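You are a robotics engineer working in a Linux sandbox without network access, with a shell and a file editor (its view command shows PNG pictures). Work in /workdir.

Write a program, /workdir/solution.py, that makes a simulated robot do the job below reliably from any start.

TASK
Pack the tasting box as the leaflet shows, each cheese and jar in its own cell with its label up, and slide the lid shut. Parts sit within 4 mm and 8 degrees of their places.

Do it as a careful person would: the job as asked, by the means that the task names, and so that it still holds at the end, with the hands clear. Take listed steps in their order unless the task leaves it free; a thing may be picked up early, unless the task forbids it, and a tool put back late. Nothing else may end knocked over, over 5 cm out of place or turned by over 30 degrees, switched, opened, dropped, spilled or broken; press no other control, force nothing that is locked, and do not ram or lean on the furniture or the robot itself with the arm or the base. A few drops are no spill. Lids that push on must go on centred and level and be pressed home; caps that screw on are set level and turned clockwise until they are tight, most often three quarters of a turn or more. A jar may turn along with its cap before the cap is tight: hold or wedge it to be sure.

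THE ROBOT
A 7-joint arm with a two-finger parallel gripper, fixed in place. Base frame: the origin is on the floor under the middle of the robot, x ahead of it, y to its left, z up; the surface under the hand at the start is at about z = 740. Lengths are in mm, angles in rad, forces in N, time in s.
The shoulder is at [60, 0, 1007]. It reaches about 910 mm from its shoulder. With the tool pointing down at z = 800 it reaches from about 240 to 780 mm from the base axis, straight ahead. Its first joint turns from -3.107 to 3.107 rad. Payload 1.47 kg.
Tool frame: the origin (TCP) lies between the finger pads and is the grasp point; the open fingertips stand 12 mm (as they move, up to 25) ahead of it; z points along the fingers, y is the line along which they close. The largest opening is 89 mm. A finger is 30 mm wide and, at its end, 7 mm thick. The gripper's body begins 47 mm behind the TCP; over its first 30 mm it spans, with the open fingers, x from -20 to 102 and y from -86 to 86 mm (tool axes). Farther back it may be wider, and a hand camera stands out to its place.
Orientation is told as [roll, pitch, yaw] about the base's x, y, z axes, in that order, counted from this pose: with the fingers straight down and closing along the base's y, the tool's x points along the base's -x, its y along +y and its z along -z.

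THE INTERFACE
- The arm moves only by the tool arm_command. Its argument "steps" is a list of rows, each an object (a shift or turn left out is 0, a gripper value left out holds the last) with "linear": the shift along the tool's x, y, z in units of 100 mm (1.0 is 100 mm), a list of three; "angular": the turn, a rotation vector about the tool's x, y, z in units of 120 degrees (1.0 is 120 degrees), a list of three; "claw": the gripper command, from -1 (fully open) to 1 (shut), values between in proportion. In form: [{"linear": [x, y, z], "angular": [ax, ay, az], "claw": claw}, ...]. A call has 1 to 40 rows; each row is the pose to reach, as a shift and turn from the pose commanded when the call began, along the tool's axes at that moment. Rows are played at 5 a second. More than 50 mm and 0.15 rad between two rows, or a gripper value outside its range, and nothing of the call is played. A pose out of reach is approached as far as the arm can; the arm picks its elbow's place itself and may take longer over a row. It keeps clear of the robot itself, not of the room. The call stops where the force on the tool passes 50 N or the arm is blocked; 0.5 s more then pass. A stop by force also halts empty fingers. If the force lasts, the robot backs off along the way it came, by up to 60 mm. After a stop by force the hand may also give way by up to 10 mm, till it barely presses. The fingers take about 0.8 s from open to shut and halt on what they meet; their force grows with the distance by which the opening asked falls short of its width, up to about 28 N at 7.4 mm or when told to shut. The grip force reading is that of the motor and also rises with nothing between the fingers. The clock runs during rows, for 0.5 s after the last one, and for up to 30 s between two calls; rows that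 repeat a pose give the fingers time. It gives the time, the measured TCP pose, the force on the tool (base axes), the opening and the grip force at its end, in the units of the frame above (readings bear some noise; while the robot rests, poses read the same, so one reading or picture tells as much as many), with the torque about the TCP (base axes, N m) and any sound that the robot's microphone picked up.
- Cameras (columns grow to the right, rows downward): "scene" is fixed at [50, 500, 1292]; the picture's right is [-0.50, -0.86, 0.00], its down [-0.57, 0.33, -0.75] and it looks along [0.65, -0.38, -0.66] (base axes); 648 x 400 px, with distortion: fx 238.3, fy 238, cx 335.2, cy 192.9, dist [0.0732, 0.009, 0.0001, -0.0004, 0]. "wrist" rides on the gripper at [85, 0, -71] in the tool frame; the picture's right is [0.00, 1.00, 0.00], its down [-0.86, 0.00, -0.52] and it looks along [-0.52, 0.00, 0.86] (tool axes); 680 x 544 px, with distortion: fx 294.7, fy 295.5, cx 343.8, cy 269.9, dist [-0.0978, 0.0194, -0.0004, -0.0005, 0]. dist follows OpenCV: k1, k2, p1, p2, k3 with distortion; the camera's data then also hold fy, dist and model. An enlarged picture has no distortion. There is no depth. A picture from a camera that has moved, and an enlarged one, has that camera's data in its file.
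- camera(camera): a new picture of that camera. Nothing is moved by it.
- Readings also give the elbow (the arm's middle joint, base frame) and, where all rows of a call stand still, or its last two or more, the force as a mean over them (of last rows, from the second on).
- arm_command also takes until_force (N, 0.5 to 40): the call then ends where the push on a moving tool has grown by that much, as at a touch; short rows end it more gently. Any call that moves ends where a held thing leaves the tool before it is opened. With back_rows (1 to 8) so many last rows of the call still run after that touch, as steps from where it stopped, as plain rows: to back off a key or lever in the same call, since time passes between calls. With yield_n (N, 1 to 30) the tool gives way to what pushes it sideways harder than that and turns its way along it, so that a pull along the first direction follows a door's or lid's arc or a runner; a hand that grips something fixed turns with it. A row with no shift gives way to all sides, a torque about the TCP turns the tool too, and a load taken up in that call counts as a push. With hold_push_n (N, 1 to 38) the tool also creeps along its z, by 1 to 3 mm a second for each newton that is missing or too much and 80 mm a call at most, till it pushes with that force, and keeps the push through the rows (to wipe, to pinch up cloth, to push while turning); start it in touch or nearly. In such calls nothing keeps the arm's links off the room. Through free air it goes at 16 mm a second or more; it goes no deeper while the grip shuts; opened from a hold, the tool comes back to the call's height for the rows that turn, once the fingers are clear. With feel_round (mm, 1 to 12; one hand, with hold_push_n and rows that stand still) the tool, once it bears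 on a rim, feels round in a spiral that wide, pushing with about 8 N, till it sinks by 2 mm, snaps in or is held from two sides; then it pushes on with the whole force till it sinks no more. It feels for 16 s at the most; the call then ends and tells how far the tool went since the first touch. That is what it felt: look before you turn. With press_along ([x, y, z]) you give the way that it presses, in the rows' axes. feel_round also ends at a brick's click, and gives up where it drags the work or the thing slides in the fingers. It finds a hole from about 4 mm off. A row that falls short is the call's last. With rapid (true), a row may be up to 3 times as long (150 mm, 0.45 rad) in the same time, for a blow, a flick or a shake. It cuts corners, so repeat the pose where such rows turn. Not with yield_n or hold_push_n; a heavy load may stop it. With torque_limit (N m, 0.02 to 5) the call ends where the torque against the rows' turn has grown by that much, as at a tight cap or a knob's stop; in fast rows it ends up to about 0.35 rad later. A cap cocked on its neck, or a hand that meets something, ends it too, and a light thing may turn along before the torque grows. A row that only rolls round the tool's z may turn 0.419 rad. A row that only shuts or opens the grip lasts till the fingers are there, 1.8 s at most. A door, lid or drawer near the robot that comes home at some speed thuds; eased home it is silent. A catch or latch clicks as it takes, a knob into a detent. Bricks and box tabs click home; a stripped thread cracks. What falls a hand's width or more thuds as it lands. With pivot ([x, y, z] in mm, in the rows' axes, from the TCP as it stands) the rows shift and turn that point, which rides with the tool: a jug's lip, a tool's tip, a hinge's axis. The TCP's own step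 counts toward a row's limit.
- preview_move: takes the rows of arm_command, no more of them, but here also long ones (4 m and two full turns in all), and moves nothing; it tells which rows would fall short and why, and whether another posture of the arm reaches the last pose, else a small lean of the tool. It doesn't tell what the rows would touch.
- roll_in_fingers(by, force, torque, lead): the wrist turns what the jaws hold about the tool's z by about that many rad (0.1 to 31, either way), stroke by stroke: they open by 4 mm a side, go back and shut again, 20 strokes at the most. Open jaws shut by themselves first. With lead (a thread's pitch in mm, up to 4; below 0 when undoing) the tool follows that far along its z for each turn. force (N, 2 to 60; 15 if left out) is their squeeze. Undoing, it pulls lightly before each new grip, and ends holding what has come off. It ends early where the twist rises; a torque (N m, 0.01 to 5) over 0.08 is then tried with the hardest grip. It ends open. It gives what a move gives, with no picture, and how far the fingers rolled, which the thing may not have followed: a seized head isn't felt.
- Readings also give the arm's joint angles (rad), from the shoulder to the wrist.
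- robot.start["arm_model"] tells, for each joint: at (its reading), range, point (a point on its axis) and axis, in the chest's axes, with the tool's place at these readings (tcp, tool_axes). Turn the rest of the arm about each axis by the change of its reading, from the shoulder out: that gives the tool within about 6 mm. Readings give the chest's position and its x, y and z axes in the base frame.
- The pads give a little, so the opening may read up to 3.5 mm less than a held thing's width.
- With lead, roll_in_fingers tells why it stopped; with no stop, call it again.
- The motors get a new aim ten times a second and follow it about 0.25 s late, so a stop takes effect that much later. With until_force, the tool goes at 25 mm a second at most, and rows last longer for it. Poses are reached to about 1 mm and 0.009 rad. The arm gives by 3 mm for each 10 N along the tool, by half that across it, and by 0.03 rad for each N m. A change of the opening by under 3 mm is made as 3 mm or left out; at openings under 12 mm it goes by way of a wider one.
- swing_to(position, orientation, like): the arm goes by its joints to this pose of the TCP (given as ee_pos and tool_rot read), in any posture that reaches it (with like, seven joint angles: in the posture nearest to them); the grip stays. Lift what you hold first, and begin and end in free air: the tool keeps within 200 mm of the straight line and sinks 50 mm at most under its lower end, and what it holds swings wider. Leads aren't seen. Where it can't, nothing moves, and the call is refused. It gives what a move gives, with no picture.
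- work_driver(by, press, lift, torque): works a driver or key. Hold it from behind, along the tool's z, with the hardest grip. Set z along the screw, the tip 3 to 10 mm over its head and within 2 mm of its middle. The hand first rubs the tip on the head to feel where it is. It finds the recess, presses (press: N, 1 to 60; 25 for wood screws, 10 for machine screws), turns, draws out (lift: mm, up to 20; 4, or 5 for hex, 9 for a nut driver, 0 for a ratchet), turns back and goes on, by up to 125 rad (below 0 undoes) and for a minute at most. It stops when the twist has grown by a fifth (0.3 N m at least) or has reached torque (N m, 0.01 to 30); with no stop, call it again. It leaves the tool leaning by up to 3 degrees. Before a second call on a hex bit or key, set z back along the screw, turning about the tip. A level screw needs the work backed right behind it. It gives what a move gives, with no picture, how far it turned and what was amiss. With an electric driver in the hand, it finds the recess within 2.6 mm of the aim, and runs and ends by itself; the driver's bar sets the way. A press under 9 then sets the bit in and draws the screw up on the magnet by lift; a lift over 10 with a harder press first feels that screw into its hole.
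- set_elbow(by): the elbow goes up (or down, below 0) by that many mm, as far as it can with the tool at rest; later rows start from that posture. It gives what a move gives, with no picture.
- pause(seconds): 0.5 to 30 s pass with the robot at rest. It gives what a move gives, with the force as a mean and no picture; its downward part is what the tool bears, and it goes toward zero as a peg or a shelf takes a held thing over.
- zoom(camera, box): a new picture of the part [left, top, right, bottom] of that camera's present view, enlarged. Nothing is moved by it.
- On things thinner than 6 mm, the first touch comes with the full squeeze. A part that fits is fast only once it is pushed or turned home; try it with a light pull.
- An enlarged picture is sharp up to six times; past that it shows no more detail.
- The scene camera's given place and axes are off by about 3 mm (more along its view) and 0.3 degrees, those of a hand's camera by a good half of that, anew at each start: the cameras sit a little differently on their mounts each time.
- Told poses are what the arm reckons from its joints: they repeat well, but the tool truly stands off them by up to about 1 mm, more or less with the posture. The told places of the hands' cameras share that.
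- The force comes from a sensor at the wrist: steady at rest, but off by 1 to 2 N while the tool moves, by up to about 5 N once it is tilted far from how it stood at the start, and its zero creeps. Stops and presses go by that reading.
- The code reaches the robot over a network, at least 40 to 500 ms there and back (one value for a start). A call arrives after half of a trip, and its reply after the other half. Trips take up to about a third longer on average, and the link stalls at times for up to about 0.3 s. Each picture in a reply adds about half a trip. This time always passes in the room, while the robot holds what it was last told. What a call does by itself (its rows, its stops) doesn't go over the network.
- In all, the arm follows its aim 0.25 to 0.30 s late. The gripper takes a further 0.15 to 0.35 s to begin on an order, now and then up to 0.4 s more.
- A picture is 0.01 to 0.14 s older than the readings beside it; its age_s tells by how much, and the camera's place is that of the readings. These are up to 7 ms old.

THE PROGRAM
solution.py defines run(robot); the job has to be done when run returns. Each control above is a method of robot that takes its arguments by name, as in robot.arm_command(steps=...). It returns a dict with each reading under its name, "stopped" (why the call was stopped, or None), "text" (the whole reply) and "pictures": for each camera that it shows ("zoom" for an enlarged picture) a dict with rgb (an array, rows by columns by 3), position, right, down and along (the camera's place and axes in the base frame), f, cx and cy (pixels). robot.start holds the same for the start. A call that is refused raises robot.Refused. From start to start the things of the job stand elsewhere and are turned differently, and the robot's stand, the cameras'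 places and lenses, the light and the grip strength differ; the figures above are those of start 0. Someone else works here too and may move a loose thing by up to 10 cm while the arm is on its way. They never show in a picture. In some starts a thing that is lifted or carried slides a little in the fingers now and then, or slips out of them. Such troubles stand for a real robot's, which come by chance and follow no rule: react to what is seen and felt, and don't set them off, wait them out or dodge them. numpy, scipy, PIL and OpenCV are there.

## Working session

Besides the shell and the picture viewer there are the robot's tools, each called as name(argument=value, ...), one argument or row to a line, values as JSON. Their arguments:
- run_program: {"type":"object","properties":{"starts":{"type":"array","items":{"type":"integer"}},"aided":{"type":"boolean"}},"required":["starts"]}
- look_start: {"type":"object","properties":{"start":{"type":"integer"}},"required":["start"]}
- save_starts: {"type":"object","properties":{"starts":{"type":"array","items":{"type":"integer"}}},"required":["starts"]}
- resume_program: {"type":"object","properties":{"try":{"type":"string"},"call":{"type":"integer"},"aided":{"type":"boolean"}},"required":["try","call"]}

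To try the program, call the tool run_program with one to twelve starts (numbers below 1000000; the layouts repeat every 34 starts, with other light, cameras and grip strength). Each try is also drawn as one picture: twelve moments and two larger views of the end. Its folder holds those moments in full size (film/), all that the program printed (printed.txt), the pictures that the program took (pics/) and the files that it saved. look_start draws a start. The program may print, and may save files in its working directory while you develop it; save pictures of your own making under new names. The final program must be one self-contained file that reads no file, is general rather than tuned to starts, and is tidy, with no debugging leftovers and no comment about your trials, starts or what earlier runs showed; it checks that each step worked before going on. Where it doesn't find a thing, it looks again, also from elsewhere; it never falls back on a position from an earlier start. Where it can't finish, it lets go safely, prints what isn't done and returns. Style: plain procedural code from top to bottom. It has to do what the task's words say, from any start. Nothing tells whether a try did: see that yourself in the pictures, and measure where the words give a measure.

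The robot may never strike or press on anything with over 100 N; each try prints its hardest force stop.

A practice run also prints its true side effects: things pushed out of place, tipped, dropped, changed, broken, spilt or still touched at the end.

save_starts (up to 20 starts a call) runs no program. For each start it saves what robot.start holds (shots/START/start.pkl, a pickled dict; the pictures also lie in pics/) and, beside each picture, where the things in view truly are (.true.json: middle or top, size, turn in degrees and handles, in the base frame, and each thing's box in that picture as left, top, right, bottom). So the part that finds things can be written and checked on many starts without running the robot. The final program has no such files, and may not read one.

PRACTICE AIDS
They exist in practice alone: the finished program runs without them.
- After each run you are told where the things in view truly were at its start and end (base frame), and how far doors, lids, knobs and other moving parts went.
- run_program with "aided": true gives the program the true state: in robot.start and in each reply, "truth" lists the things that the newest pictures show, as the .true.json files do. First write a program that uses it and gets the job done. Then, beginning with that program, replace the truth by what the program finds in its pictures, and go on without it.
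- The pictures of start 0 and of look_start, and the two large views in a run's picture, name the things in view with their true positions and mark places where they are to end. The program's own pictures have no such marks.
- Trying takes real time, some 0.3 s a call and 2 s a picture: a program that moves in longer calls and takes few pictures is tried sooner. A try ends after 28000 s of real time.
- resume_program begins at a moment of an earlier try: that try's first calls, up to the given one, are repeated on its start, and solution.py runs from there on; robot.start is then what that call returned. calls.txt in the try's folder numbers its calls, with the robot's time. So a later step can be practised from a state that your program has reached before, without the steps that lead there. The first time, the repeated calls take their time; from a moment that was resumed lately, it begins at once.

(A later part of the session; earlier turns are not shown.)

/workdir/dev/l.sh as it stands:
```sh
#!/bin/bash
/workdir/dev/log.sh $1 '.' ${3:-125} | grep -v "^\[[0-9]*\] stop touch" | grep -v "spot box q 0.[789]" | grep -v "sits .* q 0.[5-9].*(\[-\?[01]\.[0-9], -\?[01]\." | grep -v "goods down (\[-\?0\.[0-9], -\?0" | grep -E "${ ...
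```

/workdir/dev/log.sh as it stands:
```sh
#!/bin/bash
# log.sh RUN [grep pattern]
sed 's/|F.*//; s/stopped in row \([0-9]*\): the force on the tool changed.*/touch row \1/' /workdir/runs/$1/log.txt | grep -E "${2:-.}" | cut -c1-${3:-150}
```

run_program(
  starts=[28,29,30,31,32,33,34,36,37,39,41,42],
)

```text
start 28: the program ran to its end; ended at 617 s after 315 calls; force stops 0; side effects: none; picture: runs/043_start28/film.png
truly, at the start (base frame, mm): open tasting box middle [503.0, 207.0, 773.0], turned -117.0 degrees; cross divider middle [549.0, 490.0, 761.0], turned -86.0 degrees; cross divider middle [554.0, 430.0, 761.0], turned -86.0 degrees; baby chilli cheese middle [429.0, 651.0, 760.0], turned 145.0 degrees; mini fig jam jar middle [361.0, 420.0, 762.0], turned 72.0 degrees; baby nettle cheese middle [307.0, 703.0, 760.0], turned -66.0 degrees; baby young cheese middle [412.0, 543.0, 760.0], turned 170.0 degrees; mini mustard jar middle [326.0, 322.0, 762.0], turned -91.0 degrees; baby old cheese middle [285.0, 593.0, 760.0], turned -148.0 degrees; sliding box lid middle [465.0, -122.0, 763.0], turned 91.0 degrees
truly, at the end (base frame, mm): open tasting box middle [504.0, 208.0, 773.0], turned -117.0 degrees; sliding box lid middle [502.0, 206.0, 803.0], turned -117.0 degrees; leaflet middle [753.0, 209.0, 873.0], turned -97.0 degrees; divider block middle [552.0, 460.0, 748.0], turned -86.0 degrees; lid rest middle [444.0, -87.0, 747.0], turned -70.0 degrees
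done packing [0.1, 0.1, 1.7, 1.1, 0.5, 0.9, 1.0, 0.6]
The box is packed and shut.

start 29: the program ran to its end; ended at 657 s after 357 calls; force stops 0; side effects: none; picture: runs/043_start29/film.png
truly, at the start (base frame, mm): open tasting box middle [470.0, 145.0, 773.0], turned -79.0 degrees; cross divider middle [531.0, 422.0, 761.0], turned -97.0 degrees; cross divider middle [524.0, 363.0, 761.0], turned -97.0 degrees; baby chilli cheese middle [399.0, 457.0, 760.0], turned 82.0 degrees; mini fig jam jar middle [531.0, 536.0, 762.0], turned 56.0 degrees; baby nettle cheese middle [288.0, 412.0, 760.0], turned -34.0 degrees; baby young cheese middle [297.0, 181.0, 760.0], turned 104.0 degrees; mini mustard jar middle [423.0, 544.0, 762.0], turned -111.0 degrees; baby old cheese middle [353.0, 316.0, 760.0], turned -1.0 degrees; sliding box lid middle [422.0, -107.0, 758.0], turned -16.0 degrees
truly, at the end (base frame, mm): open tasting box middle [460.0, 203.0, 773.0], turned -79.0 degrees; cross divider middle [455.0, 233.0, 760.0], turned -79.0 degrees; baby chilli cheese middle [482.0, 268.0, 765.0], turned 78.0 degrees; mini fig jam jar middle [491.0, 208.0, 767.0], turned 8.0 degrees; baby young cheese middle [417.0, 256.0, 765.0], turned 33.0 degrees; sliding box lid middle [471.0, 146.0, 803.0], turned -79.0 degrees; leaflet middle [750.0, 77.0, 873.0], turned -93.0 degrees; divider block middle [527.0, 392.0, 748.0], turned -97.0 degrees; lid rest middle [386.0, -212.0, 747.0], turned -83.0 degrees
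done packing [-0.5, -0.0, 1.0, 2.0, 1.5, 0.9, 0.6, 0.3]
The box is packed and shut.

start 30: the program ran to its end; ended at 589 s after 326 calls; force stops 0; side effects: none; picture: runs/043_start30/film.png
truly, at the start (base frame, mm): open tasting box middle [476.0, 75.0, 773.0], turned -101.0 degrees; cross divider middle [594.0, 313.0, 761.0], turned -117.0 degrees; cross divider middle [567.0, 259.0, 761.0], turned -117.0 degrees; baby chilli cheese middle [383.0, 546.0, 760.0], turned -80.0 degrees; mini fig jam jar middle [259.0, 40.0, 762.0], turned 163.0 degrees; baby nettle cheese middle [332.0, 277.0, 760.0], turned -72.0 degrees; baby young cheese middle [297.0, 164.0, 760.0], turned 35.0 degrees; mini mustard jar middle [249.0, 489.0, 762.0], turned -123.0 degrees; baby old cheese middle [375.0, 430.0, 760.0], turned 84.0 degrees; sliding box lid middle [440.0, -171.0, 763.0], turned 33.0 degrees; lid rest middle [397.0, -141.0, 747.0], turned -105.0 degrees; leaflet middle [758.0, -36.0, 873.0], turned -92.0 degrees
truly, at the end (base frame, mm): open tasting box middle [477.0, 75.0, 773.0], turned -101.0 degrees; sliding box lid middle [476.0, 72.0, 803.0], turned -101.0 degrees; lid rest middle [397.0, -141.0, 747.0], turned -105.0 degrees; leaflet middle [758.0, -36.0, 873.0], turned -92.0 degrees; divider block middle [581.0, 286.0, 748.0], turned -117.0 degrees
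[220] LOST nettle cheese ([387.3, 230.9, 820.5], [0.15, 0.25, -4.7]) 
[380] LOST old cheese ([454.1, 240.8, 821.0], [0.36, -0.03, -18.59]) 
done packing [0.2, 0.5, 1.4, 0.9, 0.6, 0.4, 0.2, 0.6]
The box is packed and shut.

start 31: the program ran to its end; ended at 832 s after 396 calls; force stops 0; side effects: none; picture: runs/043_start31/film.png
truly, at the start (base frame, mm): open tasting box middle [388.0, 212.0, 773.0], turned -4.0 degrees; cross divider middle [380.0, 450.0, 761.0], turned -62.0 degrees; cross divider middle [408.0, 397.0, 761.0], turned -62.0 degrees; baby chilli cheese middle [511.0, 674.0, 760.0], turned -22.0 degrees; mini fig jam jar middle [280.0, 360.0, 762.0], turned 84.0 degrees; baby nettle cheese middle [426.0, 733.0, 760.0], turned 94.0 degrees; baby young cheese middle [296.0, 642.0, 760.0], turned 106.0 degrees; mini mustard jar middle [372.0, 612.0, 762.0], turned 86.0 degrees; baby old cheese middle [258.0, 463.0, 760.0], turned -76.0 degrees; sliding box lid middle [466.0, 15.0, 761.0], turned -95.0 degrees; lid rest middle [435.0, -64.0, 747.0], turned -55.0 degrees; leaflet middle [694.0, 209.0, 873.0], turned -92.0 degrees; divider block middle [394.0, 423.0, 748.0], turned -62.0 degrees
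truly, at the end (base frame, mm): open tasting box middle [368.0, 215.0, 773.0], turned 56.0 degrees; sliding box lid middle [370.0, 217.0, 803.0], turned 56.0 degrees; divider block middle [394.0, 424.0, 748.0], turned -61.0 degrees; leaflet middle [694.0, 209.0, 873.0], turned -92.0 degrees; lid rest middle [435.0, -64.0, 747.0], turned -55.0 degrees
done packing [-0.1, 0.5, 2.4, 0.8, 0.5, 1.1, 1.8, 1.3]
The box is packed and shut.

start 32: the program ran to its end; ended at 683 s after 332 calls; force stops 0; side effects: none; picture: runs/043_start32/film.png
truly, at the start (base frame, mm): open tasting box middle [477.0, 253.0, 773.0], turned -95.0 degrees; cross divider middle [525.0, 546.0, 761.0], turned -58.0 degrees; cross divider middle [556.0, 495.0, 761.0], turned -58.0 degrees; baby chilli cheese middle [505.0, 663.0, 760.0], turned -43.0 degrees; mini fig jam jar middle [418.0, 460.0, 762.0], turned 18.0 degrees; baby nettle cheese middle [626.0, 356.0, 760.0], turned 114.0 degrees; baby young cheese middle [306.0, 276.0, 760.0], turned -92.0 degrees; mini mustard jar middle [378.0, 649.0, 762.0], turned 75.0 degrees; baby old cheese middle [336.0, 555.0, 760.0], turned 174.0 degrees; sliding box lid middle [481.0, -9.0, 760.0], turned -2.0 degrees
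truly, at the end (base frame, mm): open tasting box middle [477.0, 255.0, 773.0], turned -95.0 degrees; sliding box lid middle [477.0, 251.0, 803.0], turned -95.0 degrees; leaflet middle [793.0, 244.0, 873.0], turned -84.0 degrees; divider block middle [540.0, 521.0, 748.0], turned -58.0 degrees; lid rest middle [390.0, -53.0, 747.0], turned -107.0 degrees
done packing [-0.1, 0.0, 0.5, 1.2, 1.4, 1.2, 0.6, 1.2]
The box is packed and shut.

start 33: the program ran to its end; ended at 220 s after 89 calls; force stops 0; side effects: none; picture: runs/043_start33/film.png
truly, at the start (base frame, mm): open tasting box middle [483.0, 256.0, 773.0], turned -90.0 degrees; cross divider middle [579.0, 506.0, 761.0], turned -98.0 degrees; cross divider middle [571.0, 447.0, 761.0], turned -98.0 degrees; baby chilli cheese middle [289.0, 626.0, 760.0], turned -147.0 degrees; mini fig jam jar middle [338.0, 400.0, 762.0], turned -106.0 degrees; baby nettle cheese middle [341.0, 178.0, 760.0], turned -6.0 degrees; baby young cheese middle [429.0, 493.0, 760.0], turned 10.0 degrees; mini mustard jar middle [586.0, 597.0, 762.0], turned 53.0 degrees; baby old cheese middle [401.0, 590.0, 760.0], turned -46.0 degrees; sliding box lid middle [434.0, -51.0, 763.0], turned -33.0 degrees; lid rest middle [439.0, -141.0, 747.0], turned -61.0 degrees
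truly, at the end (base frame, mm): open tasting box middle [483.0, 256.0, 773.0], turned -90.0 degrees; cross divider middle [483.0, 288.0, 760.0], turned -90.0 degrees; cross divider middle [484.0, 226.0, 760.0], turned -90.0 degrees; baby chilli cheese middle [289.0, 626.0, 760.0], turned -147.0 degrees; mini fig jam jar middle [338.0, 400.0, 762.0], turned -106.0 degrees; baby nettle cheese middle [341.0, 178.0, 760.0], turned -6.0 degrees; baby young cheese middle [429.0, 493.0, 760.0], turned 10.0 degrees; mini mustard jar middle [586.0, 597.0, 762.0], turned 53.0 degrees; baby old cheese middle [401.0, 590.0, 760.0], turned -46.0 degrees; sliding box lid middle [434.0, -51.0, 763.0], turned -33.0 degrees
Stopped: there is no way to grip the chilli cheese.
Not done: the chilli cheese is not in its place; the nettle cheese is not in its place; the fig jar is not in

start 34: the program ran to its end; ended at 505 s after 224 calls; force stops 0; side effects: none; picture: runs/043_start34/film.png
truly, at the start (base frame, mm): open tasting box middle [465.0, 102.0, 773.0], turned -167.0 degrees; cross divider middle [491.0, 323.0, 761.0], turned -101.0 degrees; cross divider middle [480.0, 264.0, 761.0], turned -101.0 degrees; baby chilli cheese middle [400.0, 516.0, 760.0], turned 21.0 degrees; mini fig jam jar middle [303.0, 162.0, 762.0], turned -14.0 degrees; baby nettle cheese middle [293.0, 36.0, 760.0], turned 125.0 degrees; baby young cheese middle [288.0, 364.0, 760.0], turned -113.0 degrees; mini mustard jar middle [543.0, 440.0, 762.0], turned -76.0 degrees; baby old cheese middle [352.0, 240.0, 760.0], turned -173.0 degrees; sliding box lid middle [455.0, -87.0, 749.0], turned 172.0 degrees; divider block middle [485.0, 293.0, 748.0], turned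 -101.0 degrees; leaflet middle [745.0, 131.0, 873.0], turned -87.0 degrees
truly, at the end (base frame, mm): open tasting box middle [465.0, 102.0, 773.0], turned -167.0 degrees; cross divider middle [435.0, 95.0, 760.0], turned 13.0 degrees; cross divider middle [496.0, 110.0, 760.0], turned 13.0 degrees; baby chilli cheese middle [535.0, 85.0, 765.0], turned -55.0 degrees; mini fig jam jar middle [471.0, 71.0, 767.0], turned 65.0 degrees; baby nettle cheese middle [411.0, 55.0, 765.0], turned 174.0 degrees; baby young cheese middle [517.0, 149.0, 765.0], turned -100.0 degrees; mini mustard jar middle [472.0, 292.0, 773.0], turned 12.0 degrees; baby old cheese middle [397.0, 118.0, 765.0], turned 126.0 degrees; sliding box lid middle [455.0, -87.0, 749.0], turned 172.0 degrees; divider block middle [485.0, 292.0, 748.0], turned -101.0 degrees; leaflet middle [745.0, 131.0, 873.0], turned -87.0 degrees
[422] LOST mustard jar ([519.7, 267.1, 817.9], [0.12, -0.13, 31.1]) 
Stopped: the mustard jar is not to be seen.
Not done: the mustard jar is not in its place; the lid is not shut.

start 36: the program ran to its end; ended at 671 s after 369 calls; force stops 0; side effects: none; picture: runs/043_start36/film.png
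truly, at the start (base frame, mm): open tasting box middle [661.0, 157.0, 773.0], turned 69.0 degrees; cross divider middle [635.0, 473.0, 761.0], turned -89.0 degrees; cross divider middle [636.0, 413.0, 761.0], turned -89.0 degrees; baby chilli cheese middle [459.0, 661.0, 760.0], turned -148.0 degrees; mini fig jam jar middle [492.0, 210.0, 762.0], turned 70.0 degrees; baby nettle cheese middle [661.0, 560.0, 760.0], turned 2.0 degrees; baby young cheese middle [512.0, 376.0, 760.0], turned -114.0 degrees; mini mustard jar middle [486.0, 541.0, 762.0], turned 0.0 degrees; baby old cheese middle [422.0, 303.0, 760.0], turned -31.0 degrees; sliding box lid middle [625.0, -217.0, 760.0], turned -130.0 degrees; divider block middle [636.0, 443.0, 748.0], turned -89.0 degrees
truly, at the end (base frame, mm): open tasting box middle [601.0, 114.0, 773.0], turned 89.0 degrees; sliding box lid middle [602.0, 117.0, 803.0], turned 89.0 degrees; leaflet middle [909.0, 154.0, 873.0], turned -80.0 degrees; lid rest middle [575.0, -138.0, 747.0], turned -67.0 degrees; divider block middle [636.0, 443.0, 748.0], turned -89.0 degrees
done packing [-0.1, -0.6, 1.6, 0.9, 0.4, 1.0, 2.1, 0.7]
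The box is packed and shut.

start 37: the program ran to its end; ended at 646 s after 290 calls; force stops 0; side effects: none; picture: runs/043_start37/film.png
truly, at the start (base frame, mm): open tasting box middle [602.0, 134.0, 773.0], turned -97.0 degrees; cross divider middle [543.0, 492.0, 761.0], turned -112.0 degrees; cross divider middle [520.0, 437.0, 761.0], turned -112.0 degrees; baby chilli cheese middle [416.0, 468.0, 760.0], turned 97.0 degrees; mini fig jam jar middle [463.0, 251.0, 762.0], turned -144.0 degrees; baby nettle cheese middle [405.0, 567.0, 760.0], turned 86.0 degrees; baby young cheese middle [459.0, 333.0, 760.0], turned 138.0 degrees; mini mustard jar middle [542.0, 302.0, 762.0], turned 109.0 degrees; baby old cheese middle [435.0, 159.0, 760.0], turned -62.0 degrees; sliding box lid middle [421.0, -29.0, 761.0], turned 90.0 degrees; divider block middle [531.0, 465.0, 748.0], turned -112.0 degrees
truly, at the end (base frame, mm): open tasting box middle [604.0, 138.0, 773.0], turned -97.0 degrees; sliding box lid middle [604.0, 134.0, 803.0], turned -97.0 degrees; leaflet middle [850.0, 224.0, 873.0], turned -93.0 degrees; lid rest middle [360.0, -5.0, 747.0], turned -100.0 degrees; divider block middle [532.0, 465.0, 748.0], turned -113.0 degrees
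done packing [-0.1, -0.2, 0.5, 0.9, 1.4, 1.1, 0.7, 0.9]
The box is packed and shut.

start 39: the program ran to its end; ended at 704 s after 341 calls; force stops 0; side effects: none; picture: runs/043_start39/film.png
truly, at the start (base frame, mm): open tasting box middle [462.0, 195.0, 773.0], turned 178.0 degrees; cross divider middle [560.0, 449.0, 761.0], turned -93.0 degrees; cross divider middle [557.0, 389.0, 761.0], turned -93.0 degrees; baby chilli cheese middle [577.0, 566.0, 760.0], turned 27.0 degrees; mini fig jam jar middle [296.0, 342.0, 762.0], turned 8.0 degrees; baby nettle cheese middle [406.0, 445.0, 760.0], turned -72.0 degrees; baby young cheese middle [386.0, 545.0, 760.0], turned 36.0 degrees; mini mustard jar middle [366.0, 670.0, 762.0], turned -174.0 degrees; baby old cheese middle [298.0, 226.0, 760.0], turned 38.0 degrees; sliding box lid middle [388.0, -84.0, 761.0], turned -124.0 degrees; leaflet middle [772.0, 158.0, 873.0], turned -86.0 degrees; lid rest middle [323.0, -112.0, 747.0], turned -80.0 degrees
truly, at the end (base frame, mm): open tasting box middle [463.0, 197.0, 773.0], turned 178.0 degrees; sliding box lid middle [460.0, 197.0, 803.0], turned 178.0 degrees; divider block middle [559.0, 419.0, 748.0], turned -93.0 degrees; leaflet middle [772.0, 158.0, 873.0], turned -86.0 degrees; lid rest middle [323.0, -112.0, 747.0], turned -80.0 degrees
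done packing [0.5, -0.9, 0.2, 1.3, 1.6, 0.3, 0.6, 0.9]
The box is packed and shut.

start 41: the program ran to its end; ended at 192 s after 83 calls; force stops 0; side effects: none; picture: runs/043_start41/film.png
truly, at the start (base frame, mm): open tasting box middle [634.0, 88.0, 773.0], turned -108.0 degrees; cross divider middle [525.0, 376.0, 761.0], turned -87.0 degrees; cross divider middle [528.0, 316.0, 761.0], turned -87.0 degrees; baby chilli cheese middle [441.0, 516.0, 760.0], turned 56.0 degrees; mini fig jam jar middle [480.0, 142.0, 762.0], turned 113.0 degrees; baby nettle cheese middle [411.0, 309.0, 760.0], turned -67.0 degrees; baby young cheese middle [679.0, 477.0, 760.0], turned 132.0 degrees; mini mustard jar middle [480.0, 645.0, 762.0], turned 98.0 degrees; baby old cheese middle [412.0, 18.0, 760.0], turned 134.0 degrees; sliding box lid middle [617.0, -170.0, 759.0], turned -178.0 degrees; lid rest middle [539.0, -199.0, 747.0], turned -83.0 degrees
truly, at the end (base frame, mm): open tasting box middle [635.0, 89.0, 773.0], turned -108.0 degrees; cross divider middle [625.0, 59.0, 760.0], turned -108.0 degrees; cross divider middle [644.0, 118.0, 760.0], turned -108.0 degrees; baby chilli cheese middle [441.0, 516.0, 760.0], turned 56.0 degrees; mini fig jam jar middle [480.0, 142.0, 762.0], turned 113.0 degrees; baby nettle cheese middle [411.0, 309.0, 760.0], turned -67.0 degrees; baby young cheese middle [679.0, 477.0, 760.0], turned 132.0 degrees; mini mustard jar middle [480.0, 645.0, 762.0], turned 98.0 degrees; baby old cheese middle [412.0, 18.0, 760.0], turned 134.0 degrees; sliding box lid middle [617.0, -170.0, 759.0], turned -178.0 degrees
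Stopped: there is no way to grip the chilli cheese.
Not done: the chilli cheese is not in its place; the nettle cheese is not in its place; the fig jar is not in

start 42: the program ran to its end; ended at 1083 s after 494 calls; force stops 0; side effects: none; picture: runs/043_start42/film.png
truly, at the start (base frame, mm): open tasting box middle [552.0, 215.0, 773.0], turned -100.0 degrees; cross divider middle [569.0, 481.0, 761.0], turned -108.0 degrees; cross divider middle [550.0, 424.0, 761.0], turned -108.0 degrees; baby chilli cheese middle [407.0, 278.0, 760.0], turned -9.0 degrees; mini fig jam jar middle [361.0, 453.0, 762.0], turned -58.0 degrees; baby nettle cheese middle [390.0, 633.0, 760.0], turned 101.0 degrees; baby young cheese middle [610.0, 605.0, 760.0], turned -179.0 degrees; mini mustard jar middle [501.0, 587.0, 762.0], turned -125.0 degrees; baby old cheese middle [373.0, 92.0, 760.0], turned 124.0 degrees; sliding box lid middle [449.0, -216.0, 763.0], turned 66.0 degrees; divider block middle [559.0, 453.0, 748.0], turned -108.0 degrees
truly, at the end (base frame, mm): open tasting box middle [555.0, 215.0, 773.0], turned -99.0 degrees; sliding box lid middle [554.0, 211.0, 803.0], turned -99.0 degrees; leaflet middle [844.0, 144.0, 873.0], turned -97.0 degrees; divider block middle [559.0, 453.0, 748.0], turned -108.0 degrees
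[199] LOST chilli cheese ([470.4, 207.4, 822.4], [-0.15, 0.37, 12.37]) 
done packing [-0.1, -0.2, 2.0, 0.8, 0.2, 0.8, 0.9, 0.5]
The box is packed and shut.
```

```bash
cd /workdir; dev/log.sh 043_start29 . 150 | tail -22; echo; dev/l.sh 043_start33 . 150 | tail -12; echo;  dev/l.sh 043_start41 . 150 | tail -12; echo; dev/l.sh 043_start34 . 150 | tail -16
```

```text
[486] sits old cheese q 0.88 ([0.6, -0.2, 0.0], [-0.0, 0.0, 67.41]) 
[486] sits mustard jar q 0.87 ([-0.1, -0.3, 0.0], [-0.0, 0.0, 34.26]) 
done packing [-0.5, -0.0, 1.0, 2.0, 1.5, 0.9, 0.6, 0.3]
[489] take lid [465.13, -0.29, 783.44, 1.57, -0.02, -0.0]  
[520] stop touch row 8
[520] laid ([0.9, 1.3, 0.9], [-0.13, -0.23, 0.05]) 
[524] take lid [448.37, 0.2, 837.15, 0.19, 0.0, -0.0]  
[549] nose slid [-0.6, 0.4, -0.2] ([100.5, -6.2, 82.3], [0.11, -0.4, 4.7]) 
[566] entry push 0.55 held down 0.036  
[578] stop touch row 9
[578] laid ([0.1, 1.2, 0.4], [-0.11, 0.17, -0.15]) 
[582] take lid [448.12, 0.2, 837.14, 0.19, -0.0, -0.0]  
[607] nose slid [-0.1, 0.0, -0.2] ([99.4, -6.1, 82.0], [0.11, -0.17, 4.87]) 
[625] entry push -0.20 held down 0.079  
[629] entry second push 0.14  
[636] stroke 7 push 0.41  
[640] stroke -25 push 0.20  
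[644] stroke -57 push 0.06  
[647] stroke -89 push 0.02  
[656] spot box q 0.53 moved 2.8 ([470.4, 149.7, 739.6], [0.0, -0.0, -79.51]) 
[656] lid q 0.97 ([4.0, 1.1, 54.0], [0.0, 0.0, 0.03]) 
The box is packed and shut.

[70] elbow [-1.038, 0.492, 2.037, 1.536, -0.447, 1.817, 0.393] -> [0.539, -0.124, 0.005, 1.56, 0.002, 1.709, -0.003]  
[93] calibrated [2.3, -1.4, -1.9] rms 0.25 n 4  
[93] take first divider [664.93, 0.74, 786.56, -0.88, -0.0, -0.0]  
[137] divider down ([-0.0, 0.5, -0.4], [0.12, 0.11, 179.8]) 
[142] take second divider [710.26, 0.8, 787.44, -0.93, -0.08, -0.06]  
[188] divider down ([-0.2, -0.3, -0.3], [0.01, -0.0, 179.82]) 
[193] sits second divider q 1.00 ([-0.3, -0.2, 0.0], [0.0, 0.0, 179.84]) 
Stopped: there is no way to grip the chilli cheese.
Not done: the chilli cheese is not in its place; the nettle cheese is not in its place; the fig jar is not in its place; the young cheese is not in it

[71] calibrated [-0.2, 0.3, 0.6] rms 0.24 n 4  
[71] take first divider [615.76, 0.65, 786.56, -0.61, 0.0, 0.0]  
[78] spot first divider q 1.00 moved 4.2 ([524.8, 375.7, 746.0], [0.0, -0.0, 92.59]) 
[115] divider down ([-0.4, 0.5, -0.1], [0.11, -0.23, 179.82]) 
[120] take second divider [584.15, 0.57, 786.56, -0.47, 0.0, 0.0]  
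[125] spot second divider q 1.00 moved 3.6 ([527.2, 316.0, 746.0], [0.0, 0.0, 92.6]) 
[134] between second divider q 1.00 ([0.2, -3.1, -0.0], [0.0, -0.0, -0.06]) 
[159] divider down ([-0.1, 0.6, 13.3], [-0.06, 0.11, -179.7]) 
[169] pressed ([0.6, 0.2, -0.2], [-0.0, 0.0, 0.0]) 
Stopped: there is no way to grip the chilli cheese.
Not done: the chilli cheese is not in its place; the nettle cheese is not in its place; the fig jar is not in its place; the young cheese is not in it

[183] take chilli cheese [607.97, 0.99, 791.06, 0.19, 0.0, -0.0]  
[190] take chilli cheese [608.07, 0.99, 791.07, -0.23, 0.0, -0.0]  
[230] take nettle cheese [244.06, 0.16, 791.08, 0.23, -0.0, 0.0]  
[270] take fig jar [292.01, 0.59, 796.96, -0.1, -0.0, 0.0]  
[312] sits fig jar q 1.00 ([1.1, -0.4, 0.0], [-0.0, 0.0, -118.25]) 
[312] take young cheese [420.09, 1.01, 791.07, 0.17, 0.0, 0.0]  
[318] take young cheese [420.18, 1.02, 791.08, -0.25, 0.0, -0.0]  
[357] take old cheese [385.9, 0.68, 791.07, -0.29, 0.0, 0.0]  
[397] take mustard jar [652.42, 0.74, 796.97, 0.01, 0.0, -0.0]  
[422] stop stopped in row 9: the held thing left the tool; the commanded pose is now the measured one  
[422] LOST mustard jar ([519.7, 267.1, 817.9], [0.12, -0.13, 31.1]) 
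[443] nearby mustard jar q 0.19 ([470.2, 290.3, 740.0], [0.0, 0.0, 0.0]) 
[471] found mustard jar 0.30 ([467.1, 291.6, 740.0], [0.0, 0.0, -0.0]) 
[500] nearby mustard jar q 0.22 ([469.6, 288.5, 740.0], [0.0, -0.0, 0.0]) 
Stopped: the mustard jar is not to be seen.
Not done: the mustard jar is not in its place; the lid is not shut.
```

```bash
cd /workdir; wc -l dev/parts/*.py; ls runs | tail -20
```

```text
  254 dev/parts/a_head.py
  230 dev/parts/b_move.py
  505 dev/parts/c_see.py
  247 dev/parts/d_look.py
  286 dev/parts/e_take.py
   87 dev/parts/f_box.py
  351 dev/parts/g_pack.py
  185 dev/parts/h_lid.py
   43 dev/parts/z_run.py
 2188 total
035_start6
036_start27
037_start27
038_start27
039_start27
040_start27
041_start27
042_start27
043_start28
043_start29
043_start30
043_start31
043_start32
043_start33
043_start34
043_start36
043_start37
043_start39
043_start41
043_start42
```

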